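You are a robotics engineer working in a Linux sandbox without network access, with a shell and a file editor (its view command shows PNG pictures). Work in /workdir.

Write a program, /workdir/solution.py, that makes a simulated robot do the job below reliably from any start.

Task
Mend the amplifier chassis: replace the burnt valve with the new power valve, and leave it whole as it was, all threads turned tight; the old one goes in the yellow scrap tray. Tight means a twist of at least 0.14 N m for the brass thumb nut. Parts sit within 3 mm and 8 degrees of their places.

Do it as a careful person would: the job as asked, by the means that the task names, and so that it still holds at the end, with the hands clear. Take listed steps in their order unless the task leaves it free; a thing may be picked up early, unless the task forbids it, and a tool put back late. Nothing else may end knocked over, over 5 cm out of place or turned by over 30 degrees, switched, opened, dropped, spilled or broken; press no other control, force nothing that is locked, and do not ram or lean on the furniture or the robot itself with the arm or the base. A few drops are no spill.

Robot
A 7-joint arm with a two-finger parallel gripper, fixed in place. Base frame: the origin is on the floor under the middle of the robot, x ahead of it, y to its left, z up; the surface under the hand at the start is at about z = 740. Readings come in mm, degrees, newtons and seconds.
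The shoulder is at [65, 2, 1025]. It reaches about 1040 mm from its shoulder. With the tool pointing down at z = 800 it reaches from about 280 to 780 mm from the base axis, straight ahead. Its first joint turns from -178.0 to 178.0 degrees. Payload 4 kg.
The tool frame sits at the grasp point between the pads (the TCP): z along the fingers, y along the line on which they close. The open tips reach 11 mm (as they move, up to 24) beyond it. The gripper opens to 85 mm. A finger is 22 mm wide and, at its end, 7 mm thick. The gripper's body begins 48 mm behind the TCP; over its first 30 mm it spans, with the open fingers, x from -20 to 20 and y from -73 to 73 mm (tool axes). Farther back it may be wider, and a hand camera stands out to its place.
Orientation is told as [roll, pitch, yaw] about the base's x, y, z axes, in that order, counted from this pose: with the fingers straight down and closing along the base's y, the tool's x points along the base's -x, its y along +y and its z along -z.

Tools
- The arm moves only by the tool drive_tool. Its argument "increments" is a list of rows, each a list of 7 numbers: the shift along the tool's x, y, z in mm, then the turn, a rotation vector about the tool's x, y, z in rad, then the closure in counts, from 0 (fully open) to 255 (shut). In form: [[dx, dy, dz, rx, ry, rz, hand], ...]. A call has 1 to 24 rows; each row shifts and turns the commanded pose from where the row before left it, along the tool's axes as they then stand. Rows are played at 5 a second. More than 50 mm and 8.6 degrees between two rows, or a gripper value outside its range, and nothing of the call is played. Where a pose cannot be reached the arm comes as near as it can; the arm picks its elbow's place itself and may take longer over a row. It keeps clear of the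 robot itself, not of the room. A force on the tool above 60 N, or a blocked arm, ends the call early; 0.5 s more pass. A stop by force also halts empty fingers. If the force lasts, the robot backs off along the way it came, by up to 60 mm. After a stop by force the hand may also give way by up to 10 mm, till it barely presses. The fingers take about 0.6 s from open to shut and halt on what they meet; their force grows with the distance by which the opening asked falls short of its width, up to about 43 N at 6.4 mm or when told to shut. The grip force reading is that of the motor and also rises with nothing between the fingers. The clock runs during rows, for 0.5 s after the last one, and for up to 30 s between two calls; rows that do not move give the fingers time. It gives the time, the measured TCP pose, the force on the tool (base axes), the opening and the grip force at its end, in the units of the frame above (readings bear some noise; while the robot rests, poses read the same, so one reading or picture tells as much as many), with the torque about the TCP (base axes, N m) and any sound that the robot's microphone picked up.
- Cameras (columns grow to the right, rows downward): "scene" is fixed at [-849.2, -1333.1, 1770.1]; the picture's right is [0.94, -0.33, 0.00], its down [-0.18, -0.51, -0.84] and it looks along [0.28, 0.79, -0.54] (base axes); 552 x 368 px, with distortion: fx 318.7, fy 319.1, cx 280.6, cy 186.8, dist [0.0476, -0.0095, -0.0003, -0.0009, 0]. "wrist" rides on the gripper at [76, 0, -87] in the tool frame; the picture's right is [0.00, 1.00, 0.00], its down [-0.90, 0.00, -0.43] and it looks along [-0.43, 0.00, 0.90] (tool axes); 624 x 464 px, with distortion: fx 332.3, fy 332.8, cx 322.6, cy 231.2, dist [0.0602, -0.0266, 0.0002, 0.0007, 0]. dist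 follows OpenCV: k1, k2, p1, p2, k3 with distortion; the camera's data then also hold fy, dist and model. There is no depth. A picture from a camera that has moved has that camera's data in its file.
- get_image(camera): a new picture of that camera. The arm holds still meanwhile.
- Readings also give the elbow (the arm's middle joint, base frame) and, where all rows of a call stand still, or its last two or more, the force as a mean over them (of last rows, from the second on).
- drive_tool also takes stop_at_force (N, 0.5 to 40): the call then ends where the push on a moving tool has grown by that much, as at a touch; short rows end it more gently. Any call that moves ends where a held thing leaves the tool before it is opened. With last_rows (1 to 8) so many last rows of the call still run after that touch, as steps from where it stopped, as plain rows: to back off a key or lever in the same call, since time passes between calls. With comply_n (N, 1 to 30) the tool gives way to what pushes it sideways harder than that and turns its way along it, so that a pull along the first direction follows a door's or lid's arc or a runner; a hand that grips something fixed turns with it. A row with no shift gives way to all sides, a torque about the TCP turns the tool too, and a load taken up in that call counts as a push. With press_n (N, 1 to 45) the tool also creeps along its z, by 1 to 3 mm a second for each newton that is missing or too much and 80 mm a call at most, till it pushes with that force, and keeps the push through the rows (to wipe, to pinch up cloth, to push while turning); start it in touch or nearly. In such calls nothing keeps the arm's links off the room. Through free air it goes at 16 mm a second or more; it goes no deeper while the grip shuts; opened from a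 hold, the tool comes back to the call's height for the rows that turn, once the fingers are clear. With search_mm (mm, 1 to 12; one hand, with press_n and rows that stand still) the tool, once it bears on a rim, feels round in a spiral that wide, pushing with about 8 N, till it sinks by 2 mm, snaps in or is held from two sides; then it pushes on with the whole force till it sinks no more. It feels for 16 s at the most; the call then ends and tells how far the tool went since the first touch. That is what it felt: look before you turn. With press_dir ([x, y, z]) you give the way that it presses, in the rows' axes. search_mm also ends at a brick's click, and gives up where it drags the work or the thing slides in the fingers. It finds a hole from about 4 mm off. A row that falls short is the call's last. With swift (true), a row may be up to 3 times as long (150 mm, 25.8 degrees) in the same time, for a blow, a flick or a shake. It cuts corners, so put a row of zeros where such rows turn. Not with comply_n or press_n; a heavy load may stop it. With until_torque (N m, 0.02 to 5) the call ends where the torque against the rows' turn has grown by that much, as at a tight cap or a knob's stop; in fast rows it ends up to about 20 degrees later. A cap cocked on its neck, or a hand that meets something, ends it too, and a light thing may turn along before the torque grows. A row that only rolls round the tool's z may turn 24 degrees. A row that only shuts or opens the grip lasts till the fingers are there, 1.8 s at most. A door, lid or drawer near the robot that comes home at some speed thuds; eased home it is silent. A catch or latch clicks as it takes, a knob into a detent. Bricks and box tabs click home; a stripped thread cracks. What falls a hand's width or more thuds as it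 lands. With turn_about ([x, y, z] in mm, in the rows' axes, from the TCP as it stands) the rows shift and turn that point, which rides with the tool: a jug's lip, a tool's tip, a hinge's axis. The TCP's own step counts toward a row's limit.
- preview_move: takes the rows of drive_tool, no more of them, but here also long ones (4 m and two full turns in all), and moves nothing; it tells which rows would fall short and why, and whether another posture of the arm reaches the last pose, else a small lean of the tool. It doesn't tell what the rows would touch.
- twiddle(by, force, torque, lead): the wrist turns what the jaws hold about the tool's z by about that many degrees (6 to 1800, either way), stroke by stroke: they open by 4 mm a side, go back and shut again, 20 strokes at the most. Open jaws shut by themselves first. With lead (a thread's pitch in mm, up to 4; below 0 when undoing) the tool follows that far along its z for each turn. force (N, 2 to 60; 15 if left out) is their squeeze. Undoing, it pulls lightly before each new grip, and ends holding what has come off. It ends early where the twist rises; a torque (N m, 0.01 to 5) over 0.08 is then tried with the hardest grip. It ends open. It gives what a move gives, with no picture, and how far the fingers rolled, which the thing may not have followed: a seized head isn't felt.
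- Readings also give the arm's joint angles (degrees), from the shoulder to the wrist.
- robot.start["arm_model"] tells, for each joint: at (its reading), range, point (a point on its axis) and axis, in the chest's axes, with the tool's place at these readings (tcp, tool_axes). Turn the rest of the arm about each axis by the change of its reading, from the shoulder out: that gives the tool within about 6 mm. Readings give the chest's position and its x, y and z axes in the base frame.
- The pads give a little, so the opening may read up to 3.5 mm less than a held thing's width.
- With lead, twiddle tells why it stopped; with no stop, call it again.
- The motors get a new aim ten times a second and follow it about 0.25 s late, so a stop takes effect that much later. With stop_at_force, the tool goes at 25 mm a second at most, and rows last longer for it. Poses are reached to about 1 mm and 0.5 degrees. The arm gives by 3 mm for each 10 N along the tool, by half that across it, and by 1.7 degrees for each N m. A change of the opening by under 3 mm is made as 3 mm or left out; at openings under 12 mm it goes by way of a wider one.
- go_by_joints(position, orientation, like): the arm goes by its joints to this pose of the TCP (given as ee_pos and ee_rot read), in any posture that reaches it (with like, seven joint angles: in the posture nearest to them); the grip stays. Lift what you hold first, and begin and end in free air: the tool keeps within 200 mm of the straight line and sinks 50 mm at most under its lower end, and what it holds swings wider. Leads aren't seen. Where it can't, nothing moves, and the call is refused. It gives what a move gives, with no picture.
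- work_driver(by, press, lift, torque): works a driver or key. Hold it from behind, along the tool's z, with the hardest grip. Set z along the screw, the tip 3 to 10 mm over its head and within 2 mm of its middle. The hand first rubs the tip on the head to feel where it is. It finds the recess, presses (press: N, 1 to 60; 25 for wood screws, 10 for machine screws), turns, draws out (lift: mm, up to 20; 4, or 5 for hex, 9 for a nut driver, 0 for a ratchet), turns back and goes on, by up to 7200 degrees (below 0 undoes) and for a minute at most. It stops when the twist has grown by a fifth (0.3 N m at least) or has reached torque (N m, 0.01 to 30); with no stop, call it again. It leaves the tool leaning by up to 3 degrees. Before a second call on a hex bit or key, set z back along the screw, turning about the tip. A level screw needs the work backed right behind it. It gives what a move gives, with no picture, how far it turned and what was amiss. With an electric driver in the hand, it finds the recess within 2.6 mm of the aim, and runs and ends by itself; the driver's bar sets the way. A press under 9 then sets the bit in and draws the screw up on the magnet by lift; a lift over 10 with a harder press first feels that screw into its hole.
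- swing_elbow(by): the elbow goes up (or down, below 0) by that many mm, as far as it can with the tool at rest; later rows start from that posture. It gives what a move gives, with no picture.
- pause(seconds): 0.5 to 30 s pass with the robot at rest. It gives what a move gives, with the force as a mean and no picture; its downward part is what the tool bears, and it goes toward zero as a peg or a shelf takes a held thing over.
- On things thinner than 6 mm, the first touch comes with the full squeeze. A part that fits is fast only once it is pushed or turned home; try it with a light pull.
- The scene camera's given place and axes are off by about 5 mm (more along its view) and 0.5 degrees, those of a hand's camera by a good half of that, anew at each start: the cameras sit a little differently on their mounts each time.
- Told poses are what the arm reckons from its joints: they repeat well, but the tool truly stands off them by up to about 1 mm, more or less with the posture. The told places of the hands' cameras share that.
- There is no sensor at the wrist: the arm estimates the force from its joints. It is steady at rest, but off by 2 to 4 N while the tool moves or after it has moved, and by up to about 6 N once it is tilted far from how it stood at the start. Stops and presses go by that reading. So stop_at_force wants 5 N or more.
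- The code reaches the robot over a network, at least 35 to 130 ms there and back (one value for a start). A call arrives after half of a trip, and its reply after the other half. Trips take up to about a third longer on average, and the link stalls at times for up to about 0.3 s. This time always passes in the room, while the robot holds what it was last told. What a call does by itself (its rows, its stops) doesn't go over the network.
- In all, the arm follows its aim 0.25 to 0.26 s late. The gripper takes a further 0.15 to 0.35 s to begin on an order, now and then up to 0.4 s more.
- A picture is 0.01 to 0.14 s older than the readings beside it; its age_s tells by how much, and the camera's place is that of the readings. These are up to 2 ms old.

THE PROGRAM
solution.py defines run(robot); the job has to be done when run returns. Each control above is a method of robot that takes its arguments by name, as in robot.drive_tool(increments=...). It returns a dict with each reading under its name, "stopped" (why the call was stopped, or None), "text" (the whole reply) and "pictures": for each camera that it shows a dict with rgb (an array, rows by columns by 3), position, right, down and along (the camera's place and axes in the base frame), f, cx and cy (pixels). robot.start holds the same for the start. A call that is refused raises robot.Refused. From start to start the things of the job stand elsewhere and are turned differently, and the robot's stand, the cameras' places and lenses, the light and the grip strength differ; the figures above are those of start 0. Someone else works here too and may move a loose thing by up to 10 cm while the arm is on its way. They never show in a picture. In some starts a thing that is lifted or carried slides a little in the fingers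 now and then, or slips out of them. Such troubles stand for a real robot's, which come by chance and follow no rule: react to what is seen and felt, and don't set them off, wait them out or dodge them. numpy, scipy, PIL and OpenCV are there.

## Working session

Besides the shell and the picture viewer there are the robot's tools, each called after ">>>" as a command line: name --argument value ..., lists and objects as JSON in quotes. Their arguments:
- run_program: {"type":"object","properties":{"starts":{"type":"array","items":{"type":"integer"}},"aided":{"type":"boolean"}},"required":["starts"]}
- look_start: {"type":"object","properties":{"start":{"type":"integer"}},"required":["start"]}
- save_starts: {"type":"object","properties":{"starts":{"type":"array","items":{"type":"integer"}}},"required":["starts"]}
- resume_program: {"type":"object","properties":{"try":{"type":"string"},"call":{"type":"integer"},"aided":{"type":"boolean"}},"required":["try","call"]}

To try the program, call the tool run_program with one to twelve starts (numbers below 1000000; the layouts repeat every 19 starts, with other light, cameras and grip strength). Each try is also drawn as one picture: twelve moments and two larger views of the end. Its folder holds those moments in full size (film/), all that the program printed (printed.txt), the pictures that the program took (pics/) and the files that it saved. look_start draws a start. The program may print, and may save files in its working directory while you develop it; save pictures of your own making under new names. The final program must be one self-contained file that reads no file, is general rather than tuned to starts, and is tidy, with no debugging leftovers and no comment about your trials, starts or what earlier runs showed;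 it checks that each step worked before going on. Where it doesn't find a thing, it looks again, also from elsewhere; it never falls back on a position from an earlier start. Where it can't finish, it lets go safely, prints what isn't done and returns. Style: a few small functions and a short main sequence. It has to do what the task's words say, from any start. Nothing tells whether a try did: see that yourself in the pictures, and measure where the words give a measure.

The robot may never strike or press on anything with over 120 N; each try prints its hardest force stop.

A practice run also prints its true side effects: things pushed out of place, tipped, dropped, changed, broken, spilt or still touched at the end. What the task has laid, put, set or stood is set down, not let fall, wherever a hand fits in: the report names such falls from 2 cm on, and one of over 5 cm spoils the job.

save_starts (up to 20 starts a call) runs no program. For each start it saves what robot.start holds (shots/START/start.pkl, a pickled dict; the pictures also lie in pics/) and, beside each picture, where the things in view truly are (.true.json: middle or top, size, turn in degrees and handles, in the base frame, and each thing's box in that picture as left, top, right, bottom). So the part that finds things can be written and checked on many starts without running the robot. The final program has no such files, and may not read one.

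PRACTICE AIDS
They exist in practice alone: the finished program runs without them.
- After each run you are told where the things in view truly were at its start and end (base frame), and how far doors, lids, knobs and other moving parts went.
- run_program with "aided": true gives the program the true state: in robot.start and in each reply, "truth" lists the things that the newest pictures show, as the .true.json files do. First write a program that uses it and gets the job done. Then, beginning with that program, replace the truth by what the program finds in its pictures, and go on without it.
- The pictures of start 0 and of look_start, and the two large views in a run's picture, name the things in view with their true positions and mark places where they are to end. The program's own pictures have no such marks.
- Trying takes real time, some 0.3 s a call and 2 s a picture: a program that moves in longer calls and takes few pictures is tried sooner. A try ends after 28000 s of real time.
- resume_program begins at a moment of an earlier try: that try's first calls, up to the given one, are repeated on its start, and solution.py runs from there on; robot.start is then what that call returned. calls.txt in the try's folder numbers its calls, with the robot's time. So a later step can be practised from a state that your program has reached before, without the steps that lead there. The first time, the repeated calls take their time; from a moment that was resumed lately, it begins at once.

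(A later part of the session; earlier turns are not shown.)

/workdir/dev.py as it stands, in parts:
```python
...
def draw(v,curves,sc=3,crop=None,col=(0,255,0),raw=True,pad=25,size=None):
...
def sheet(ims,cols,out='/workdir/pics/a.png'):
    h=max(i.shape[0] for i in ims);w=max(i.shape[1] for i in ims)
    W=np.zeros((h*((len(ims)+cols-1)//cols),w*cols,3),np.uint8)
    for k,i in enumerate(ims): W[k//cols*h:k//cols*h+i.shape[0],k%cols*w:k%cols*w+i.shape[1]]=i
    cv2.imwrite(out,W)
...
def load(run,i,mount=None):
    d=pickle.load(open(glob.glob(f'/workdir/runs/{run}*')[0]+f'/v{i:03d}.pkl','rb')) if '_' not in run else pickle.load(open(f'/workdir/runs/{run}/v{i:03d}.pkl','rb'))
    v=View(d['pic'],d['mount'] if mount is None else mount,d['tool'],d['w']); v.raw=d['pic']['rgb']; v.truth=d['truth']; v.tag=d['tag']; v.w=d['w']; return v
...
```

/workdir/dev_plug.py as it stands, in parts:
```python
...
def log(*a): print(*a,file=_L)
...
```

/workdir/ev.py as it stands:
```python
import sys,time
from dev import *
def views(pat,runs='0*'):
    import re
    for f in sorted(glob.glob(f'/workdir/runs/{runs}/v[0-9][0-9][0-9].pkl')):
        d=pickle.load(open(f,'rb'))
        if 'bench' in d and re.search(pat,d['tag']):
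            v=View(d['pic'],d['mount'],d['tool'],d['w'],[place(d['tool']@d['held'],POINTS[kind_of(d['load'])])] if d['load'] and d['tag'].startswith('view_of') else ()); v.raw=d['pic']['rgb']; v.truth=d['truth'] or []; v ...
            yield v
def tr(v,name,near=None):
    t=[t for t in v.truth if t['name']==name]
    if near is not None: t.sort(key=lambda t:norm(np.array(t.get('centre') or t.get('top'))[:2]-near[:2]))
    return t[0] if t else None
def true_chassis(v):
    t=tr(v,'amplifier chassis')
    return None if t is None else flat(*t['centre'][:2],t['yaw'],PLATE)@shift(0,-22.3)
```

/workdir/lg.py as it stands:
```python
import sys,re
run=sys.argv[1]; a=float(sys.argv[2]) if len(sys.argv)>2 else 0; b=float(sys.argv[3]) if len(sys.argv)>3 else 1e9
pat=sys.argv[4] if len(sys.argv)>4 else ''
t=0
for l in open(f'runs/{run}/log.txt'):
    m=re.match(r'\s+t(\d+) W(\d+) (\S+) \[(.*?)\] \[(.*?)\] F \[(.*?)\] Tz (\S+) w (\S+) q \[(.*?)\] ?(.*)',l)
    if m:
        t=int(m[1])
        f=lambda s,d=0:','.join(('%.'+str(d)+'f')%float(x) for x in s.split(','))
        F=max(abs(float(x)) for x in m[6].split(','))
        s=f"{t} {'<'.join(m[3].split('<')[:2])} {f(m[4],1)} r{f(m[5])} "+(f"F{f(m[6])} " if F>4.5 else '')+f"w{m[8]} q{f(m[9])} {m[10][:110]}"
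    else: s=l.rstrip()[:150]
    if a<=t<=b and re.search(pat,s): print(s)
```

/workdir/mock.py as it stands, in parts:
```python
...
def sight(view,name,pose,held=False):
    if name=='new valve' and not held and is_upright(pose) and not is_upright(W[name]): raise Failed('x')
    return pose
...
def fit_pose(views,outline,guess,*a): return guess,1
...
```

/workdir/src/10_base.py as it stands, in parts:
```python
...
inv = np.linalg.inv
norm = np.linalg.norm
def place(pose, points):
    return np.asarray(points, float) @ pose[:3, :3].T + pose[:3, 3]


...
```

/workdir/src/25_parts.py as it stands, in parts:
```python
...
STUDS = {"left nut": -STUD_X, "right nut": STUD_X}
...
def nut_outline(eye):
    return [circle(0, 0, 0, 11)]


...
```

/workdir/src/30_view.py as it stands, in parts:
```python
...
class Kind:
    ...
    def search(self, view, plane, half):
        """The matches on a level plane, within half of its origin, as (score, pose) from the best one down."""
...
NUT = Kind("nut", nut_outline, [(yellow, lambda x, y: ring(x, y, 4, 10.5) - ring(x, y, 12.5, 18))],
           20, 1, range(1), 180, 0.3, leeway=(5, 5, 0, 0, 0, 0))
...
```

```bash
cd /workdir; grep -h PLUG runs/020_*/log.txt | sort -k2,3 -s | cut -c1-90; cat > e_nut.py <<'E'
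from ev import *
ims=[]
for v in views('check_load<fit_nut|reach_for<take<fit_nut',sys.argv[1]):
    d=v.d; held=d['load'] is not None
    if held: g=d['tool']@d['held']
    else: g=min((d['bench'][n] for n in STUDS),key=lambda p:norm(p[:3,3]-d['tool'][:3,3]))
    p=NUT.sight(v,g,10); s,p0=next(NUT.search(v,g,10)); _,q=fit_pose([v],nut_outline,p0,NUT.leeway)
    t=tr(v,'brass thumb nut',g[:3,3])
    print(v.id,'held' if held else 'lying','score %.2f q %.2f'%(s,q),None if p is None else place(inv(g),p[:3,3]),t and np.array(t['centre'])-g[:3,3]+(0,0,6.5),t and t['tilt'],d['w'])
    if p is None and (not ims or ims[-1][0]!=v.id[:12]): ims.append((v.id[:12],draw(v,[place(g,c) for c in nut_outline(0)],size=330,pad=35)))
if ims: sheet([i for _,i in ims],4)
E
python3 e_nut.py '020*'
```

```text
PLUG -0.9 0.8 touch [0.2  0.56 8.89] end [-0.2   0.85  3.44]
PLUG -0.9 0.8 touch [-0.1   1.14  7.4 ] end [ 0.08  2.27 -2.01]
PLUG -0.9 0.8 touch [-0.05  0.86  8.2 ] end [ 0.24  1.25 -0.97]
PLUG -0.9 0.8 touch [0.16 1.24 5.74] end [ 0.27  1.33 -0.94]
PLUG -0.9 0.8 touch [0.36 1.03 8.35] end [ 0.3  1.8 -1.3]
PLUG -0.9 0.8 touch [0.1  0.12 8.23] end [-0.19  0.1   4.25]
PLUG -0.9 0.8 touch [-0.46  1.16  6.97] end [-0.37  1.57 -0.83]
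PLUG -0.9 0.8 touch [ 0.03 -0.12 10.06] end [0.14 1.25 0.06]
PLUG -0.9 0.8 touch [-0.05  0.93  7.5 ] end [0.16 1.37 0.03]
PLUG -0.9 0.8 touch [-0.45  1.51  5.9 ] end [-0.23  2.26 -1.65]
PLUG -0.9 0.8 touch [0.36 0.69 7.25] end [ 0.64  1.84 -0.4 ]
PLUG 0 0 touch [0.13 0.61 8.33] end [-0.31  0.69 -1.37]
PLUG 0 0 touch [-0.29  0.24  7.92] end [ 0.1   1.41 -1.27]
PLUG 0 0 touch [ 0.07 -0.13 10.14] end [1.37 1.79 9.8 ]
PLUG 0 0 touch [ 0.47  0.31 11.15] end [ 0.28  1.56 -0.39]
PLUG 0 0 touch [0.35 0.76 9.35] end [0.77 2.01 9.12]
PLUG 0 0 touch [ 0.04  0.04 10.27] end [ 1.09  1.51 10.21]
PLUG 0 0 touch [-0.22  1.12  7.1 ] end [-0.05  1.43 -0.5 ]
PLUG 0 0 touch [0.14 0.84 9.03] end [0.34 1.41 3.08]
PLUG 0 0 touch [-0.08  0.26  7.64] end [0.07 0.7  0.07]
PLUG 0 0 touch [-0.07  1.27  9.86] end [0.25 1.82 9.78]
PLUG 0 0 touch [0.14 1.03 9.33] end [ 0.62  2.35 -0.57]
PLUG 0 0.8 touch [0.7  0.55 9.17] end [0.24 0.85 4.11]
PLUG 0 0.8 touch [0.26 0.78 8.45] end [ 0.92  2.01 -1.3 ]
PLUG 0 0.8 touch [0.56 0.86 7.84] end [ 1.53  2.15 -1.83]
PLUG 0 0.8 touch [-0.27  1.    7.76] end [-0.23  1.13 -0.44]
PLUG 0 0.8 touch [-0.08  0.39  9.25] end [-0.01  2.03 -0.88]
PLUG 0 0.8 touch [0.07 0.86 8.67] end [0.93 1.15 2.49]
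PLUG 0 0.8 touch [0.   1.   7.32] end [ 0.07  1.45 -0.65]
PLUG 0 0.8 touch [ 0.33 -0.02  9.01] end [ 0.16  1.99 -1.01]
PLUG 0 0.8 touch [-0.51  0.66  5.14] end [-0.64  1.27 -0.88]
PLUG 0 0.8 touch [-0.    0.63 10.28] end [-0.11  1.85 -1.56]
PLUG 0 0.8 touch [0.34 0.98 7.19] end [ 1.24  2.92 -0.69]
PLUG 0 1.6 touch [0.2  1.   8.74] end [-0.01  1.22  2.49]
PLUG 0 1.6 touch [0.2  1.26 5.9 ] end [ 0.31  2.75 -1.53]
PLUG 0 1.6 touch [0.63 0.98 5.93] end [ 1.63  2.73 -1.57]
PLUG 0 1.6 touch [0.03 1.01 7.93] end [ 0.26  1.22 -0.43]
PLUG 0 1.6 touch [0.21 1.24 8.2 ] end [ 0.64  2.94 -1.74]
PLUG 0 1.6 touch [-0.04  1.17  8.85] end [-0.16  1.42  4.56]
PLUG 0 1.6 touch [0.27 1.3  8.38] end [ 0.11  1.48 -0.58]
PLUG 0 1.6 touch [0.18 1.16 8.77] end [ 0.29  2.08 -0.76]
PLUG 0 1.6 touch [0.4  0.6  8.88] end [ 0.12  1.54 -0.13]
PLUG 0 1.6 touch [-0.32  1.79  6.02] end [-0.31  1.94 -1.41]
PLUG 0 1.6 touch [0.59 1.26 7.68] end [ 0.72  2.97 -0.78]
PLUG 0.9 0.8 touch [0.26 0.72 8.62] end [ 0.12  1.23 -1.1 ]
PLUG 0.9 0.8 touch [0.55 0.96 8.93] end [ 0.46  2.03 -2.25]
PLUG 0.9 0.8 touch [0.52 0.83 7.72] end [ 0.97  1.8  -1.56]
PLUG 0.9 0.8 touch [0.11 0.91 9.47] end [ 0.21  1.12 -0.42]
PLUG 0.9 0.8 touch [0.49 1.25 7.84] end [ 0.49  2.31 -2.09]
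PLUG 0.9 0.8 touch [0.2  0.21 8.58] end [0.36 0.43 4.85]
PLUG 0.9 0.8 touch [0.1  1.32 7.85] end [ 0.21  1.58 -0.69]
PLUG 0.9 0.8 touch [0.18 0.78 9.2 ] end [ 0.39  1.43 -0.52]
PLUG 0.9 0.8 touch [0.5  0.62 7.55] end [ 0.54  1.54 -0.13]
PLUG 0.9 0.8 touch [ 0.23  1.34 10.13] end [0.15 2.43 3.03]
PLUG 0.9 0.8 touch [0.39 1.47 8.54] end [ 0.76  2.02 -0.66]
020_start116:042 lying score 0.70 q 0.75 [0.87 0.01 0.  ] [-0.1   0.42 -0.5 ] 0 34.3
020_start116:043 held score 0.49 q 0.79 [-0.13  0.97  0.  ] [ 0.05 -0.36  0.8 ] 1 21.6
020_start116:045 lying score 0.81 q 1.00 [-0.27 -0.17  0.  ] [ 0.57  1.19 -0.5 ] 0 34.1
020_start116:046 held score 0.51 q 1.00 [ 1.69  1.27 -0.  ] [0.81 0.25 2.4 ] 0 20.4
020_start118:039 lying score 0.76 q 1.00 [0.06 0.02 0.  ] [-1.5  -0.23 -0.5 ] 0 34.4
020_start118:040 held score 0.25 q 0.27 None [ 0.09  1.3  -0.4 ] 1 22.1
020_start118:042 held score 0.26 q 0.25 None [ 0.03  0.57 -0.5 ] 1 22.1
020_start118:044 held score 0.25 q 0.36 None [-0.32  0.23  0.2 ] 1 22.1
020_start118:046 held score 0.25 q 0.50 None [-0.45  0.84  0.2 ] 1 22.1
020_start119:049 lying score 0.74 q 1.00 [-0.91  0.53  0.  ] [-0.85  0.7  -0.5 ] 0 34.4
020_start119:050 held score 0.44 q 1.00 [-0.28  1.42 -0.  ] [ 0.32 -0.35 -0.3 ] 0 21.2
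020_start119:052 lying score 0.75 q 1.00 [-1.08 -0.59  0.  ] [-2.36  0.02 -0.5 ] 0 34.4
020_start119:053 held score 0.25 q 1.00 None [-0.6  -0.42  0.8 ] 0 20.4
020_start119:055 held score 0.29 q 1.00 None [0.45 0.49 0.5 ] 0 20.4
020_start119:057 held score 0.24 q 1.00 None [-0.48  0.    0.3 ] 0 20.4
020_start119:059 held score 0.28 q 1.00 None [-0.32  0.2   0.3 ] 0 20.4
020_start121:035 lying score 0.71 q 0.89 [-0.05 -0.52  0.  ] [-1.68  0.41 -0.5 ] 0 34.4
020_start121:036 held score 0.27 q 0.85 None [-0.12  0.41 -0.8 ] 1 21.6
020_start121:038 held score 0.25 q 1.00 None [0.05 0.01 0.7 ] 0 20.4
020_start123:049 lying score 0.67 q 1.00 [-0.38  0.17  0.  ] [-1.58  0.53 -0.5 ] 0 34.6
020_start123:050 held score 0.45 q 0.94 [ 0.85 -0.17  0.  ] [-0.84 -0.45  0.6 ] 1 20.5
020_start123:052 lying score 0.73 q 1.00 [0.69 0.59 0.  ] [-0.7   0.25 -0.5 ] 0 34.6
020_start123:053 held score 0.33 q 1.00 [ 0.92 -0.76  0.  ] [-0.09 -0.06  0.5 ] 2 22.1
020_start126:048 lying score 0.74 q 0.94 [ 0.29 -0.25  0.  ] [-0.83 -0.92 -0.5 ] 0 34.5
020_start126:049 held score 0.17 q 0.33 None [-0.84 -0.95 -0.2 ] 1 22.1
020_start126:053 held score 0.17 q 0.28 None [-0.85 -0.76  0.8 ] 1 20.5
020_start126:055 held score 0.17 q 0.36 None [-0.51 -0.19  0.7 ] 0 20.5
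020_start126:059 held score 0.17 q 0.29 None [ 0.11 -0.14  0.6 ] 0 20.5
020_start129:039 lying score 0.76 q 1.00 [ 0.08 -0.09  0.  ] [-0.7   1.31 -0.5 ] 0 34.4
020_start129:040 held score 0.19 q 0.42 None [-0.08  0.9  -0.  ] 0 20.4
020_start129:042 held score 0.19 q 0.56 None [-0.47  0.64  0.6 ] 0 20.4
020_start129:044 held score 0.20 q 0.62 None [-1.    1.16  0.3 ] 0 20.4
020_start129:046 held score 0.19 q 0.49 None [-0.49  1.23  0.3 ] 1 20.4
020_start130:050 lying score 0.78 q 1.00 [-0.1   0.33  0.  ] [ 0.15  0.26 -0.5 ] 0 34.3
020_start130:051 held score 0.41 q 0.80 [0.13 1.08 0.  ] [ 0.55 -0.77  0.3 ] 2 22.1
020_start130:053 lying score 0.74 q 1.00 [-0.61  0.22  0.  ] [-0.57  0.97 -0.5 ] 0 34.3
020_start130:054 held score 0.44 q 0.85 [0.69 1.09 0.  ] [ 0.75 -0.04  0.4 ] 2 22.1
020_start132:048 lying score 0.72 q 1.00 [-0.03 -0.17  0.  ] [-1.25 -0.13 -0.5 ] 0 34.4
020_start132:049 held score 0.43 q 1.00 [0.97 0.19 0.  ] [-0.58 -0.4   1.1 ] 1 21.1
020_start132:051 lying score 0.80 q 1.00 [0.07 0.32 0.  ] [-1.67  0.11 -0.5 ] 0 34.1
020_start132:052 held score 0.21 q 1.00 None [-0.41  0.06  0.1 ] 1 20.5
020_start132:054 held score 0.25 q 0.88 None [-0.23 -0.2  -0.  ] 1 20.5
020_start132:056 held score 0.25 q 1.00 None [ 0.22 -0.6   0.5 ] 1 20.5
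020_start132:058 held score 0.25 q 0.94 None [-0.27 -0.01 -0.1 ] 1 20.5
```

View /workdir/pics/a.png

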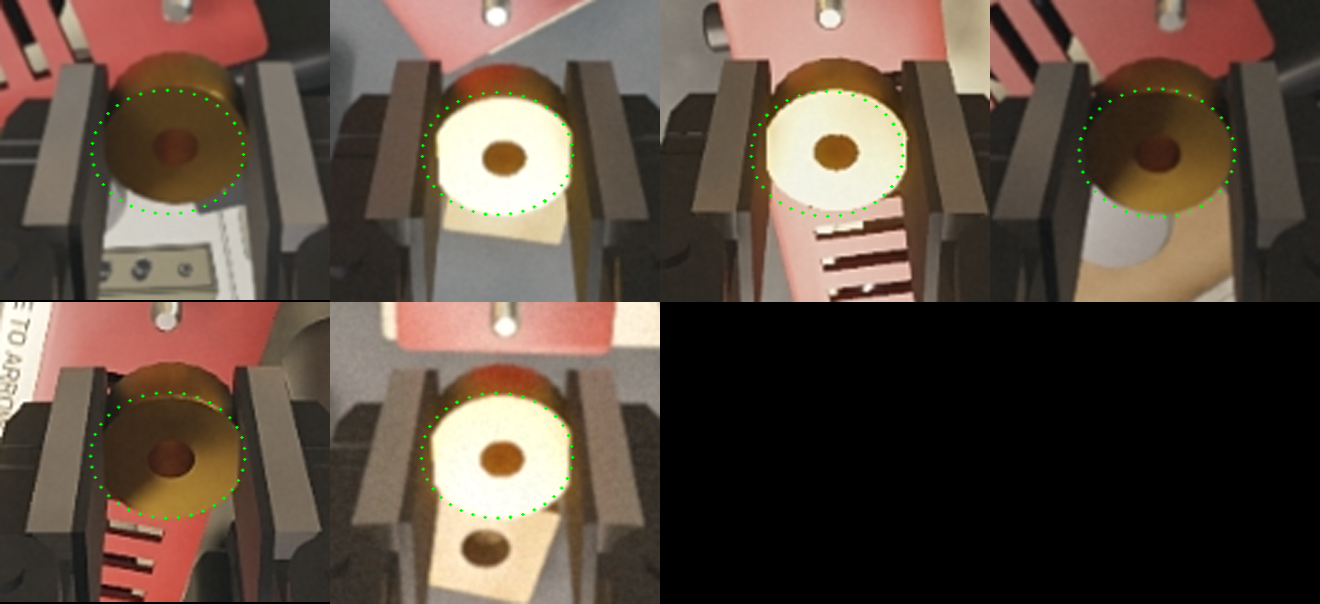

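```bash
cd /workdir && grep -c PLUG runs/020_*/log.txt | tr '\n' ' '; python3 lg.py 020_start124 380 900 'press<plug|PLUG|check_load<fit|stand_in|release' | cut -c1-140 | head -50;  python3 lg.py 020_start116 0 900 'press<plug|PLUG|straighten' | cut -c1-140 | head -20
```

```text
runs/020_start116/log.txt:5 runs/020_start118/log.txt:5 runs/020_start119/log.txt:5 runs/020_start121/log.txt:5 runs/020_start123/log.txt:5 runs/020_start124/log.txt:5 runs/020_start125/log.txt:5 runs/020_start126/log.txt:5 runs/020_start128/log.txt:0 runs/020_start129/log.txt:5 runs/020_start130/log.txt:5 runs/020_start132/log.txt:5 391 grip<release 676.2,-57.8,785.5 r-0,36,124 w36.3 q33,57,40,92,1,23,-71 
427 press<plug_in 577.9,148.5,884.2 r0,-21,78 F-4,-3,24 w27.1 q2,36,-4,90,-23,49,-92 
PLUG 0 0.8 touch [0.07 0.86 8.67] end [0.93 1.15 2.49]
437 press<plug_in 577.6,148.0,891.5 r-0,-22,78 F-4,-1,25 w27.1 q1,35,-4,91,-24,48,-91 
PLUG 0 0 touch [ 0.04  0.04 10.27] end [ 1.09  1.51 10.21]
447 press<plug_in 577.2,148.6,885.8 r-1,-22,79 F-5,-2,24 w27.1 q1,35,-4,92,-25,47,-88 
PLUG 0 1.6 touch [-0.04  1.17  8.85] end [-0.16  1.42  4.56]
457 press<plug_in 577.2,146.6,886.3 r-0,-24,79 F-7,-3,24 w27.1 q0,36,-5,92,-27,48,-86 
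PLUG 0.9 0.8 touch [0.2  0.21 8.58] end [0.36 0.43 4.85]
467 press<plug_in 576.7,146.2,885.8 r-1,-25,79 F-4,-4,24 w27.1 q0,36,-4,93,-28,47,-85 
PLUG -0.9 0.8 touch [0.1  0.12 8.23] end [-0.19  0.1   4.25]
478 press<plug_in 576.8,146.8,886.0 r-1,-24,79 F-4,-4,24 w27.1 q0,36,-4,93,-28,47,-85 
488 press<plug_in 576.6,147.1,885.0 r-1,-24,79 F-5,-4,24 w27.1 q0,36,-4,93,-29,47,-84 
498 press<plug_in 577.3,146.0,885.8 r-0,-25,79 F-5,-0,24 w27.1 q0,36,-3,93,-30,48,-83 
508 press<plug_in 576.9,146.4,885.5 r-1,-25,79 F-4,-4,24 w27.1 q0,36,-3,93,-30,48,-83 
518 press<plug_in 577.5,147.2,891.2 r-1,-25,79 F-5,-2,25 w27.1 q0,35,-2,92,-30,49,-84 
528 press<plug_in 577.6,147.2,883.8 r-0,-26,82 F-4,-1,21 w27.1 q0,37,-3,92,-31,49,-80 
538 press<plug_in 577.3,147.6,889.5 r-1,-26,78 F-5,-2,25 w27.1 q0,35,-2,93,-32,48,-82 
  [look 33] check_load<check_stripe<stand_in_block<ready_spare
  [look 34] check_load<stand_in_block<ready_spare<fit_spare
566 grip<release 771.4,15.0,836.6 r-0,-26,64 w36.1 q-10,60,-2,51,-26,61,-95 
592 press<plug_in 578.3,149.1,885.8 r0,-22,76 F-4,-2,24 w27.6 q2,35,-3,92,-25,48,-91 
602 press<plug_in 577.6,149.6,885.3 r-0,-22,77 F-4,-4,24 w27.6 q2,35,-2,92,-26,47,-90 
612 press<plug_in 577.8,148.6,890.9 r-0,-23,77 F-6,-3,25 w27.1 q1,35,-2,92,-27,48,-89 
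622 press<plug_in 577.2,147.5,887.3 r-1,-24,79 F-3,-3,24 w27.1 q0,36,-3,92,-28,48,-85 
633 press<plug_in 578.0,147.0,886.2 r-0,-24,79 F-4,-3,24 w27.1 q0,36,-3,92,-28,49,-85 
643 press<plug_in 578.3,148.7,885.8 r-1,-24,82 F-5,-2,22 w27.1 q0,36,-3,91,-28,49,-83 
653 press<plug_in 577.8,147.3,890.8 r-1,-25,78 F-5,-4,24 w27.1 q0,35,-2,93,-30,48,-84 
  [look 45] check_load<check_stripe<stand_in_block<ready_spare
  [look 46] check_load<stand_in_block<ready_spare<fit_spare
680 grip<release 774.3,17.7,837.4 r-1,-25,64 w36.1 q-9,60,-2,50,-24,62,-98 
705 press<plug_in 579.3,149.7,886.0 r1,-22,76 F-4,-2,24 w27.6 q1,36,-4,91,-24,48,-92 
716 press<plug_in 578.7,150.2,884.5 r0,-22,77 F-4,-4,24 w27.6 q1,36,-4,92,-25,47,-91 
720 grip<release 578.0,148.3,884.5 r0,-23,77 w36.1 q0,36,-4,92,-26,47,-89 
744 grip<release 578.1,148.6,876.7 r-0,-25,77 w36.1 q1,36,0,94,-33,47,-82 
475 press<plug_in 278.4,-270.4,885.8 r-0,-21,-86 F-6,1,24 w27.1 q-32,12,5,133,37,24,97 
PLUG 0 0.8 touch [0.7  0.55 9.17] end [0.24 0.85 4.11]
485 press<plug_in 278.4,-269.8,880.8 r-0,-22,-86 F-4,-1,22 w27.1 q-31,13,5,134,40,23,94 heard: snap
PLUG 0 0 touch [0.13 0.61 8.33] end [-0.31  0.69 -1.37]
495 press<plug_in 278.9,-269.7,884.4 r-0,-22,-86 F-5,1,24 w27.1 q-31,12,5,134,40,24,94 
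PLUG 0 1.6 touch [0.2  1.   8.74] end [-0.01  1.22  2.49]
505 press<plug_in 278.3,-270.5,880.7 r0,-22,-86 F-3,2,20 w27.1 q-31,12,6,135,42,22,93 heard: snap
PLUG 0.9 0.8 touch [0.26 0.72 8.62] end [ 0.12  1.23 -1.1 ]
515 press<plug_in 278.5,-269.8,885.2 r0,-22,-86 F-6,1,23 w27.1 q-31,12,5,135,42,23,92 
PLUG -0.9 0.8 touch [0.2  0.56 8.89] end [-0.2   0.85  3.44]
526 press<plug_in 279.1,-269.2,884.9 r-0,-23,-86 F-6,1,24 w27.1 q-30,12,6,135,43,23,90 
  [look 33] view_of<straighten<fit_spare
  [look 34] view_of<straighten<fit_spare
  [look 35] reach_for<straighten<fit_spare
570 grip<straighten 280.0,-271.3,882.7 r0,-16,-107 w27.6 q-37,16,1,126,25,34,90 
574 press<straighten 280.4,-272.9,877.0 r-0,-15,-107 F-6,2,26 w27.6 q-38,17,0,125,24,34,91 heard: snap
  [look 36] view_of<straighten<fit_spare
  [look 37] view_of<straighten<fit_spare
```

```bash
cd /workdir && cat > slips.py <<'E'
import sys,re,glob
# prints where the width changed while carrying
for f in sorted(glob.glob(f'runs/{sys.argv[1]}/log.txt')):
    prev=None
    for l in open(f):
        m=re.match(r'\s+t(\d+) W(\d+) (\S+) \[(.*?)\] \[(.*?)\] F \[(.*?)\] Tz (\S+) w (\S+) q \[(.*?)\] ?(.*)',l)
        if not m: continue
        w=float(m[8])
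        if prev and not m[3].startswith(('grip','twiddle','spin')) and (abs(w-float(prev[8]))>1.2 or 'heard' in m[10] and not re.search('pop|snap',m[10]) or 'left the' in m[10]):
            print(f.split('/')[1],f't{prev[1]}-{m[1]}',m[3],prev[4],'->',m[4],'w',prev[8],'->',w,m[10][:200])
        prev=m
E
python3 slips.py '020*'
```

```text
020_start116 t288-301 move<travel<hover 239.1, -290.9, 956.2 -> 120.7, -375.0, 959.4 w 21.6 -> 0.0 heard: thud | stopped in row 7: the held thing left the tool; the commanded pose is now the measured one
020_start121 t541-545 move<travel<hover 252.6, -518.8, 1028.7 -> 322.5, -441.0, 964.9 w 21.6 -> 20.4 
020_start124 t772-774 move<travel<hover 399.5, 311.8, 959.0 -> 459.2, 248.3, 958.4 w 46.0 -> 35.6 heard: thud | stopped in row 3: the held thing left the tool; the commanded pose is now the measured one
020_start124 t774-775 by_joints<swing<travel 459.2, 248.3, 958.4 -> 549.7, 150.7, 957.8 w 35.6 -> 0.0 
020_start125 t741-743 move<go_up<travel 323.7, 472.0, 800.9 -> 323.5, 471.4, 935.5 w 46.1 -> 24.1 stopped in row 5: the held thing left the tool; the commanded pose is now the measured one
020_start125 t743-744 by_joints<<genexpr><swing 323.5, 471.4, 935.5 -> 329.9, 477.7, 1067.5 w 24.1 -> 0.0 
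020_start128 t194-196 move<travel<hover 560.6, -409.4, 1014.8 -> 560.9, -408.9, 874.8 w 26.8 -> 25.2 
020_start128 t204-213 press<lower<stand_in_block 559.9, -398.3, 871.2 -> 562.7, -394.1, 878.9 w 25.2 -> 0.0 the tool went since the first touch: [2.5, 4.1, 8.0] | stopped in row 8: the held thing left the tool; the commanded pose is now the measured one
```

```bash
cd /workdir && cat > vw.py <<'E'
import sys
from ev import *
# usage: vw.py cols scale RUN:idx ...
cols=int(sys.argv[1]); sc=float(sys.argv[2]); ims=[]
for a in sys.argv[3:]:
    run,idx=a.split(':')
    for i in idx.split(','):
        v=load(run,int(i)); im=cv2.resize(np.uint8(v.raw)[...,::-1],None,fx=sc,fy=sc,interpolation=cv2.INTER_AREA); cv2.putText(im,f'{run[9:]}:{i}',(5,18),0,.6,(0,255,255),2); ims.append(im)
sheet(ims,cols)
E
python3 lg.py 020_start124 765 900 | cut -c1-150; python3 lg.py 020_start125 730 900 | cut -c1-150; python3 lg.py 020_start128 60 900 | cut -c1-150
```

```text
767 move<reach_for 399.1,311.3,775.0 r-0,0,-135 w59.1 q29,43,-18,102,21,37,-15 
769 grip<take 399.1,311.0,775.1 r-0,0,-135 w46.0 q30,43,-18,102,21,37,-16 
771 move<lift 399.3,311.5,800.4 r-0,0,-135 w46.0 q29,40,-20,101,19,40,-14 
772 move<go_up 399.5,311.8,959.0 r-0,0,-135 w46.0 q25,27,-25,90,12,65,-8 
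774 move<travel 459.2,248.3,958.4 r-0,0,-150 w35.6 q18,27,-20,88,9,65,-10 heard: thud | stopped in row 3: the held thing left the tool; the commanded 
775 by_joints<swing 549.7,150.7,957.8 r0,-0,-173 w0.0 q16,31,0,80,0,68,-10 
777 move<travel 503.3,150.6,1029.9 r-0,17,180 w0.0 q24,11,2,98,7,53,-26 
  [look 59] view_of<find<find_chassis
784 by_joints<swing 538.3,195.8,959.2 r0,17,105 w0.0 q32,35,1,75,16,74,-111 
785 move<travel 537.7,194.8,911.1 r0,18,105 w0.0 q33,38,2,80,16,67,-113 
  [look 60] view_of<find<find_loose<fit_guard
788 move<travel 537.8,195.4,1061.8 r0,17,105 w0.0 q33,31,2,62,15,90,-106 
  [look 61] view_of<find<find_loose<fit_guard
791 move<travel 408.1,322.8,911.1 r0,18,105 w0.0 q51,36,0,82,15,71,-133 
  [look 62] view_of<find<find_loose<fit_guard
794 grip<plan_grasp 408.2,322.5,911.3 r0,17,105 w58.4 q51,36,0,83,15,71,-132 
797 move<travel 538.3,195.9,1029.8 r0,17,105 w58.4 q33,32,2,67,15,85,-107 
  [look 63] view_of<find<find_chassis
801 move<travel 398.7,315.4,911.3 r-0,18,120 w58.4 q51,33,-3,90,20,65,-124 
  [look 64] view_of<find<find_loose<fit_guard
805 grip<plan_grasp 399.2,315.7,911.7 r-0,18,120 w58.4 q51,33,-3,90,19,65,-124 
807 move<travel 538.8,195.4,1029.5 r-0,17,105 w58.4 q33,32,2,67,15,84,-107 
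  [look 65] view_of<find<find_chassis
812 move<travel 398.0,317.5,912.1 r-0,18,120 w58.4 q51,33,-3,89,19,66,-124 
  [look 66] view_of<find<find_loose<fit_guard
815 grip<plan_grasp 398.0,317.5,911.6 r0,18,120 w58.4 q51,33,-3,89,19,66,-124 
816 move<go_up 398.5,317.3,954.7 r0,18,120 w58.4 q51,30,-3,85,18,72,-121 
817 move<hands_clear 398.8,317.7,995.3 r0,18,120 w58.4 q51,28,-3,81,18,78,-119 
732 grip<plan_grasp 284.1,450.0,910.6 r-0,17,-150 w58.3 q69,25,-1,103,18,39,-53 
733 move<travel 323.5,472.9,829.7 r-0,-0,-135 w58.3 q53,44,-12,82,10,53,-23 
  [look 50] reach_for<take<fit_guard
734 move<settle 323.5,472.3,813.4 r-0,-0,-135 w58.3 q53,46,-12,83,11,51,-24 
735 by_joints<settle 323.5,472.2,813.3 r-0,-0,-135 w58.3 q53,46,-12,83,11,51,-24 
737 move<reach_for 324.0,472.0,775.2 r-0,-0,-135 w58.3 q53,49,-11,85,11,46,-24 
739 grip<take 323.8,471.8,775.4 r-0,-0,-135 w46.1 q53,49,-11,85,11,46,-24 
741 move<lift 323.7,472.0,800.9 r-0,-0,-135 w46.1 q53,47,-12,84,11,49,-24 
743 move<go_up 323.5,471.4,935.5 r-0,-0,-135 w24.1 q52,37,-14,75,8,68,-21 stopped in row 5: the held thing left the tool; the commanded pose is now th
744 by_joints< 329.9,477.7,1067.5 r-2,14,-135 w0.0 q52,23,-14,74,9,68,-21 
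747 move<travel 446.7,346.7,1029.1 r-0,17,-165 w0.0 q44,19,-3,88,12,57,-38 
  [look 51] view_of<find<find_chassis
752 move<travel 298.8,446.3,911.4 r-0,17,-135 w0.0 q56,25,-11,104,19,35,-36 
  [look 52] view_of<find<find_loose<fit_guard
756 grip<plan_grasp 298.8,446.3,911.5 r0,17,-135 w58.7 q56,25,-11,104,19,35,-36 
759 move<travel 451.7,335.1,1029.0 r-0,18,-150 w58.7 q35,17,-10,91,8,54,-18 
  [look 53] view_of<find<find_chassis
764 move<travel 306.3,424.0,910.7 r-0,17,-120 w58.7 q46,24,-18,108,14,32,-13 
  [look 54] view_of<find<find_loose<fit_guard
768 grip<plan_grasp 306.4,424.0,910.8 r-0,17,-120 w58.7 q46,24,-18,108,14,32,-13 
770 move<travel 459.6,324.8,1029.5 r-0,18,-135 w58.7 q24,18,-17,91,4,53,2 
  [look 55] view_of<find<find_chassis
775 move<travel 316.7,419.6,911.8 r0,18,-105 w58.7 q36,25,-25,107,10,33,9 
  [look 56] view_of<find<find_loose<fit_guard
778 grip<plan_grasp 316.7,419.6,911.7 r0,18,-105 w58.7 q36,25,-25,107,10,33,9 
779 move<go_up 317.2,419.5,955.5 r0,18,-105 w58.7 q34,21,-27,103,7,40,11 
780 move<hands_clear 317.3,419.0,996.0 r0,18,-105 w58.7 q33,19,-28,98,5,47,12 
60 move<travel 634.5,-405.5,879.7 r0,18,90 w85.2 q-29,56,-2,48,19,67,-67 
  [look 10] view_of<find<find_loose<find_spare
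63 grip<plan_grasp 634.3,-405.2,879.6 r0,18,90 w36.5 q-29,56,-2,48,19,67,-68 
65 move<travel 590.4,-413.2,823.7 r-13,36,122 w36.5 q-36,44,3,99,41,-3,-59 
  [look 11] reach_for<take<ready_spare
66 move<settle 598.5,-419.3,810.4 r-13,36,122 w36.5 q-36,47,3,97,41,-3,-59 
67 by_joints<settle 598.3,-419.2,810.6 r-13,36,122 w36.5 q-35,47,3,97,41,-3,-59 
69 move<reach_for 617.6,-434.8,780.5 r-13,36,122 w36.5 q-36,52,3,92,41,-3,-58 
71 grip<take 617.6,-434.8,780.2 r-13,36,122 w28.0 q-36,52,3,92,41,-3,-58 
73 move<lift 617.3,-434.7,805.4 r-13,36,122 w28.0 q-38,49,0,92,41,0,-57 
74 move<go_up 616.8,-434.4,962.8 r-13,36,122 w27.2 q-52,38,-23,84,35,24,-43 
80 by_joints<swing 553.0,-423.6,1002.3 r0,-55,40 w27.2 q-63,57,-1,46,-51,92,-71 
82 move<travel 552.9,-424.3,862.6 r-0,-55,40 w27.2 q-63,66,-1,53,-52,82,-58 
  [look 12] check_load<check_stripe<stand_in_block<ready_spare
87 move<travel 547.4,-418.6,864.0 r-1,-56,10 w27.2 q-65,51,-4,91,-76,50,-46 
  [look 13] check_load<stand_in_block<ready_spare
88 move<settle 542.8,-418.3,841.6 r-1,-56,11 w27.2 q-66,53,-5,92,-78,49,-42 
89 by_joints<settle 543.1,-418.1,842.0 r-1,-56,11 w27.2 q-66,53,-5,92,-78,49,-42 
92 move<touch_down 543.0,-418.2,822.9 r-1,-56,11 w27.2 q-67,56,-5,91,-79,49,-40 
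94 grip<release 543.2,-418.4,823.6 r-1,-56,11 w36.0 q-67,55,-5,91,-79,49,-40 
96 move<draw_back 497.7,-425.4,850.9 r-1,-56,11 w36.0 q-71,51,-4,94,-76,53,-41 
97 move<go_up 497.3,-425.5,974.4 r-1,-56,11 w36.0 q-69,38,0,91,-68,60,-58 
101 by_joints<swing 539.9,-449.2,958.2 r0,-23,60 w36.0 q-52,65,2,16,-23,106,-71 
102 move<travel 540.5,-448.8,912.9 r0,-22,60 w36.0 q-52,64,2,26,-23,97,-67 
  [look 14] view_of<find_standing_spare<find_spare<ready_spare
104 move<go_up 540.5,-448.4,959.2 r0,-22,60 w36.0 q-52,65,2,16,-23,106,-71 
112 by_joints<swing 589.8,-384.1,958.6 r0,-22,-135 w36.0 q-26,61,1,25,20,99,73 
113 move<travel 588.9,-384.0,912.4 r0,-22,-135 w36.0 q-26,61,0,33,20,92,70 
  [look 15] view_of<find_standing_spare<find_spare<ready_spare
114 move<go_up 588.8,-384.0,958.4 r0,-22,-135 w36.0 q-26,61,1,26,20,99,73 
126 by_joints<swing 521.0,-402.9,958.9 r-0,-22,-15 w36.0 q-45,32,2,83,-18,46,-136 
127 move<travel 520.7,-402.7,913.3 r-0,-22,-15 w36.0 q-46,35,1,87,-20,40,-134 
  [look 16] view_of<find_standing_spare<find_spare<ready_spare
128 grip<plan_grasp 520.7,-402.7,913.3 r-0,-22,-15 w36.0 q-46,35,1,87,-19,40,-134 
129 grip<plan_grasp 520.7,-402.7,913.3 r-0,-22,-15 w36.0 q-46,35,1,87,-19,40,-134 
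130 move<go_up 520.6,-402.8,959.1 r-0,-22,-15 w36.0 q-46,32,1,83,-17,46,-137 
135 by_joints<swing 554.4,-431.8,958.4 r0,-15,70 w36.0 q-47,64,-2,16,-11,105,-65 
136 move<travel 554.8,-431.5,888.3 r0,-15,70 w36.0 q-47,63,-2,31,-11,92,-62 
  [look 17] reach_for<take<ready_spare
137 move<settle 555.0,-427.1,872.5 r0,-15,70 w36.0 q-47,63,0,34,-13,89,-61 
138 by_joints<settle 555.0,-427.0,872.4 r0,-15,70 w36.0 q-47,63,0,35,-12,88,-61 
140 move<reach_for 557.8,-417.8,834.8 r0,-15,70 w36.0 q-46,63,0,40,-13,82,-61 
141 grip<take 557.9,-417.8,834.7 r0,-15,70 w27.5 q-46,63,0,40,-13,82,-61 
143 move<lift 558.3,-417.6,859.7 r0,-15,70 w26.8 q-46,62,0,38,-13,85,-61 
144 move<travel 558.0,-417.2,874.3 r0,-15,60 w26.8 q-46,59,1,43,-15,82,-70 
  [look 18] check_load<check_stripe<stand_in_block<ready_spare
150 move<travel 556.7,-414.9,873.7 r-1,-13,10 w26.8 q-38,48,13,65,-23,60,-112 
  [look 19] check_load<stand_in_block<ready_spare
153 move<go_up 556.4,-414.4,1014.3 r-1,-13,10 w26.8 q-38,43,15,49,-21,81,-118 
155 by_joints<swing 510.3,-152.2,1029.3 r0,17,60 w26.8 q-6,27,3,75,14,83,-113 
  [look 20] view_of<find<find_chassis
159 move<travel 499.7,-147.8,1148.0 r0,17,75 w26.8 q-7,21,0,63,17,97,-95 
  [look 21] view_of<find<find_chassis
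163 move<travel 511.0,-152.1,1029.7 r0,18,60 w26.8 q-5,27,3,75,14,83,-113 
  [look 22] view_of<find<find_chassis
176 by_joints<swing 494.2,-180.7,1150.6 r-0,8,-120 w26.8 q-28,21,-1,60,-6,97,86 
  [look 23] view_of<find<find_chassis
180 move<travel 463.4,-232.3,1029.5 r-0,17,-120 w26.8 q-42,24,-2,81,-16,78,104 
  [look 24] view_of<find<find_chassis
184 move<travel 559.5,-409.4,1014.2 r-0,-13,-80 w26.8 q-34,42,0,51,9,77,133 
185 move<travel 560.3,-409.1,875.0 r-0,-13,-80 w26.8 q-34,47,0,67,11,56,129 
  [look 25] check_load<check_stripe<stand_in_block<ready_spare
188 move<go_up 560.0,-408.6,1014.0 r-0,-13,-80 w26.8 q-34,42,0,51,9,77,133 
190 move<travel 475.5,-237.4,1028.9 r0,18,-105 w26.8 q-43,29,-5,73,-13,84,115 
  [look 26] view_of<find<find_chassis
194 move<travel 560.6,-409.4,1014.8 r-0,-12,-90 w26.8 q-33,44,2,47,8,81,124 
196 move<travel 560.9,-408.9,874.8 r-0,-13,-90 w25.2 q-33,49,2,64,9,60,120 
  [look 27] check_load<check_stripe<stand_in_block<ready_spare
200 move<travel 559.3,-405.4,875.1 r0,-14,-81 w25.2 q-34,46,0,69,11,55,127 
  [look 28] check_load<stand_in_block<ready_spare
202 move<settle 559.7,-400.1,869.5 r0,-16,-81 F-3,-3,17 w25.2 q-32,46,1,72,13,51,125 
203 by_joints<settle 559.8,-400.0,869.4 r0,-16,-81 F-2,-2,17 w25.2 q-32,46,1,72,13,51,125 
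204 move<touch_down 559.9,-398.3,871.2 r0,-15,-81 w25.2 q-33,46,0,71,13,53,125 stopped in row 5: the force on the tool changed by as much as was asked
213 press<lower 562.7,-394.1,878.9 r0,-15,-81 w0.0 q-32,45,0,71,13,53,124 the tool went since the first touch: [2.5, 4.1, 8.0] | stopped in row 8: the
215 move<travel 463.8,-232.4,1028.4 r0,17,-120 w0.0 q-44,24,-4,81,-15,77,103 
  [look 29] view_of<find<find_chassis
220 move<travel 524.7,-429.6,878.2 r-0,18,-150 w0.0 q-50,50,2,62,-21,66,90 
  [look 30] view_of<find<find_loose<find_spare
222 move<travel 460.3,-408.4,878.4 r0,18,-150 w0.0 q-53,42,3,78,-22,60,97 
  [look 31] view_of<find<find_loose<find_spare
225 grip<plan_grasp 460.5,-408.4,877.9 r-0,18,-150 w36.0 q-53,42,3,78,-23,60,97 
227 move<go_up 459.8,-408.7,958.2 r0,18,-150 w36.0 q-53,37,3,71,-21,70,92 
228 move<hands_clear 458.9,-409.3,997.2 r-0,18,-150 w36.0 q-53,36,4,66,-20,76,90 
```

```bash
cd /workdir && python3 vw.py 3 1 020_start124:60,62 020_start125:52 020_start128:17,18,19,25,27,31; python3 - <<'E'
from ev import *
for run,ids,n in (('020_start124',(60,62),'red valve guard'),('020_start125',(52,),'red valve guard'),('020_start128',(17,18,19,25,27,28,31),'power valve')):
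    for i in ids:
        v=load(run,i); d=pickle.load(open(f'runs/{run}/v{i:03d}.pkl','rb')); print(run,i,[(t['centre'],t['yaw'],t['tilt'],t['foot_top_z']) for t in v.truth if t['name']==n and abs(t['centre'][1]+166)>5], None if d['held'] is None else place(d['tool']@d['held'],(0,0,31)))
E
```

```text
020_start124 60 [([420.0, 275.0, 765.0], 41.0, 4, [750.0, 780.0])] [536.26 201.32 933.01]
020_start124 62 [([420.0, 275.0, 765.0], 41.0, 4, [750.0, 780.0])] [406.62 329.31 933.01]
020_start125 52 [([329.0, 464.0, 759.0], -130.0, 0, [750.0, 767.0])] [293.56 441.76 932.92]
020_start128 17 [([560.0, -415.0, 798.0], 177.0, 0, [753.0, 843.0])] [ 552.07 -434.11  856.93]
020_start128 18 [([559.0, -415.0, 823.0], 165.0, 0, [778.0, 868.0])] [ 560.54 -413.71  837.11]
020_start128 19 [([557.0, -416.0, 823.0], 115.0, 3, [777.0, 868.0])] [ 561.2  -414.02  837.31]
020_start128 25 [([560.0, -411.0, 824.0], 25.0, 2, [778.0, 869.0])] [ 561.46 -413.75  838.63]
020_start128 27 [([560.0, -410.0, 814.0], 17.0, 4, [768.0, 861.0])] [ 561.23 -413.42  838.4 ]
020_start128 28 [([560.0, -407.0, 815.0], 27.0, 3, [769.0, 861.0])] [ 560.47 -413.94  837.04]
020_start128 31 [([502.0, -386.0, 765.0], -150.0, 92, [745.0, 785.0])] [ 470.31 -402.86  839.75]
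```

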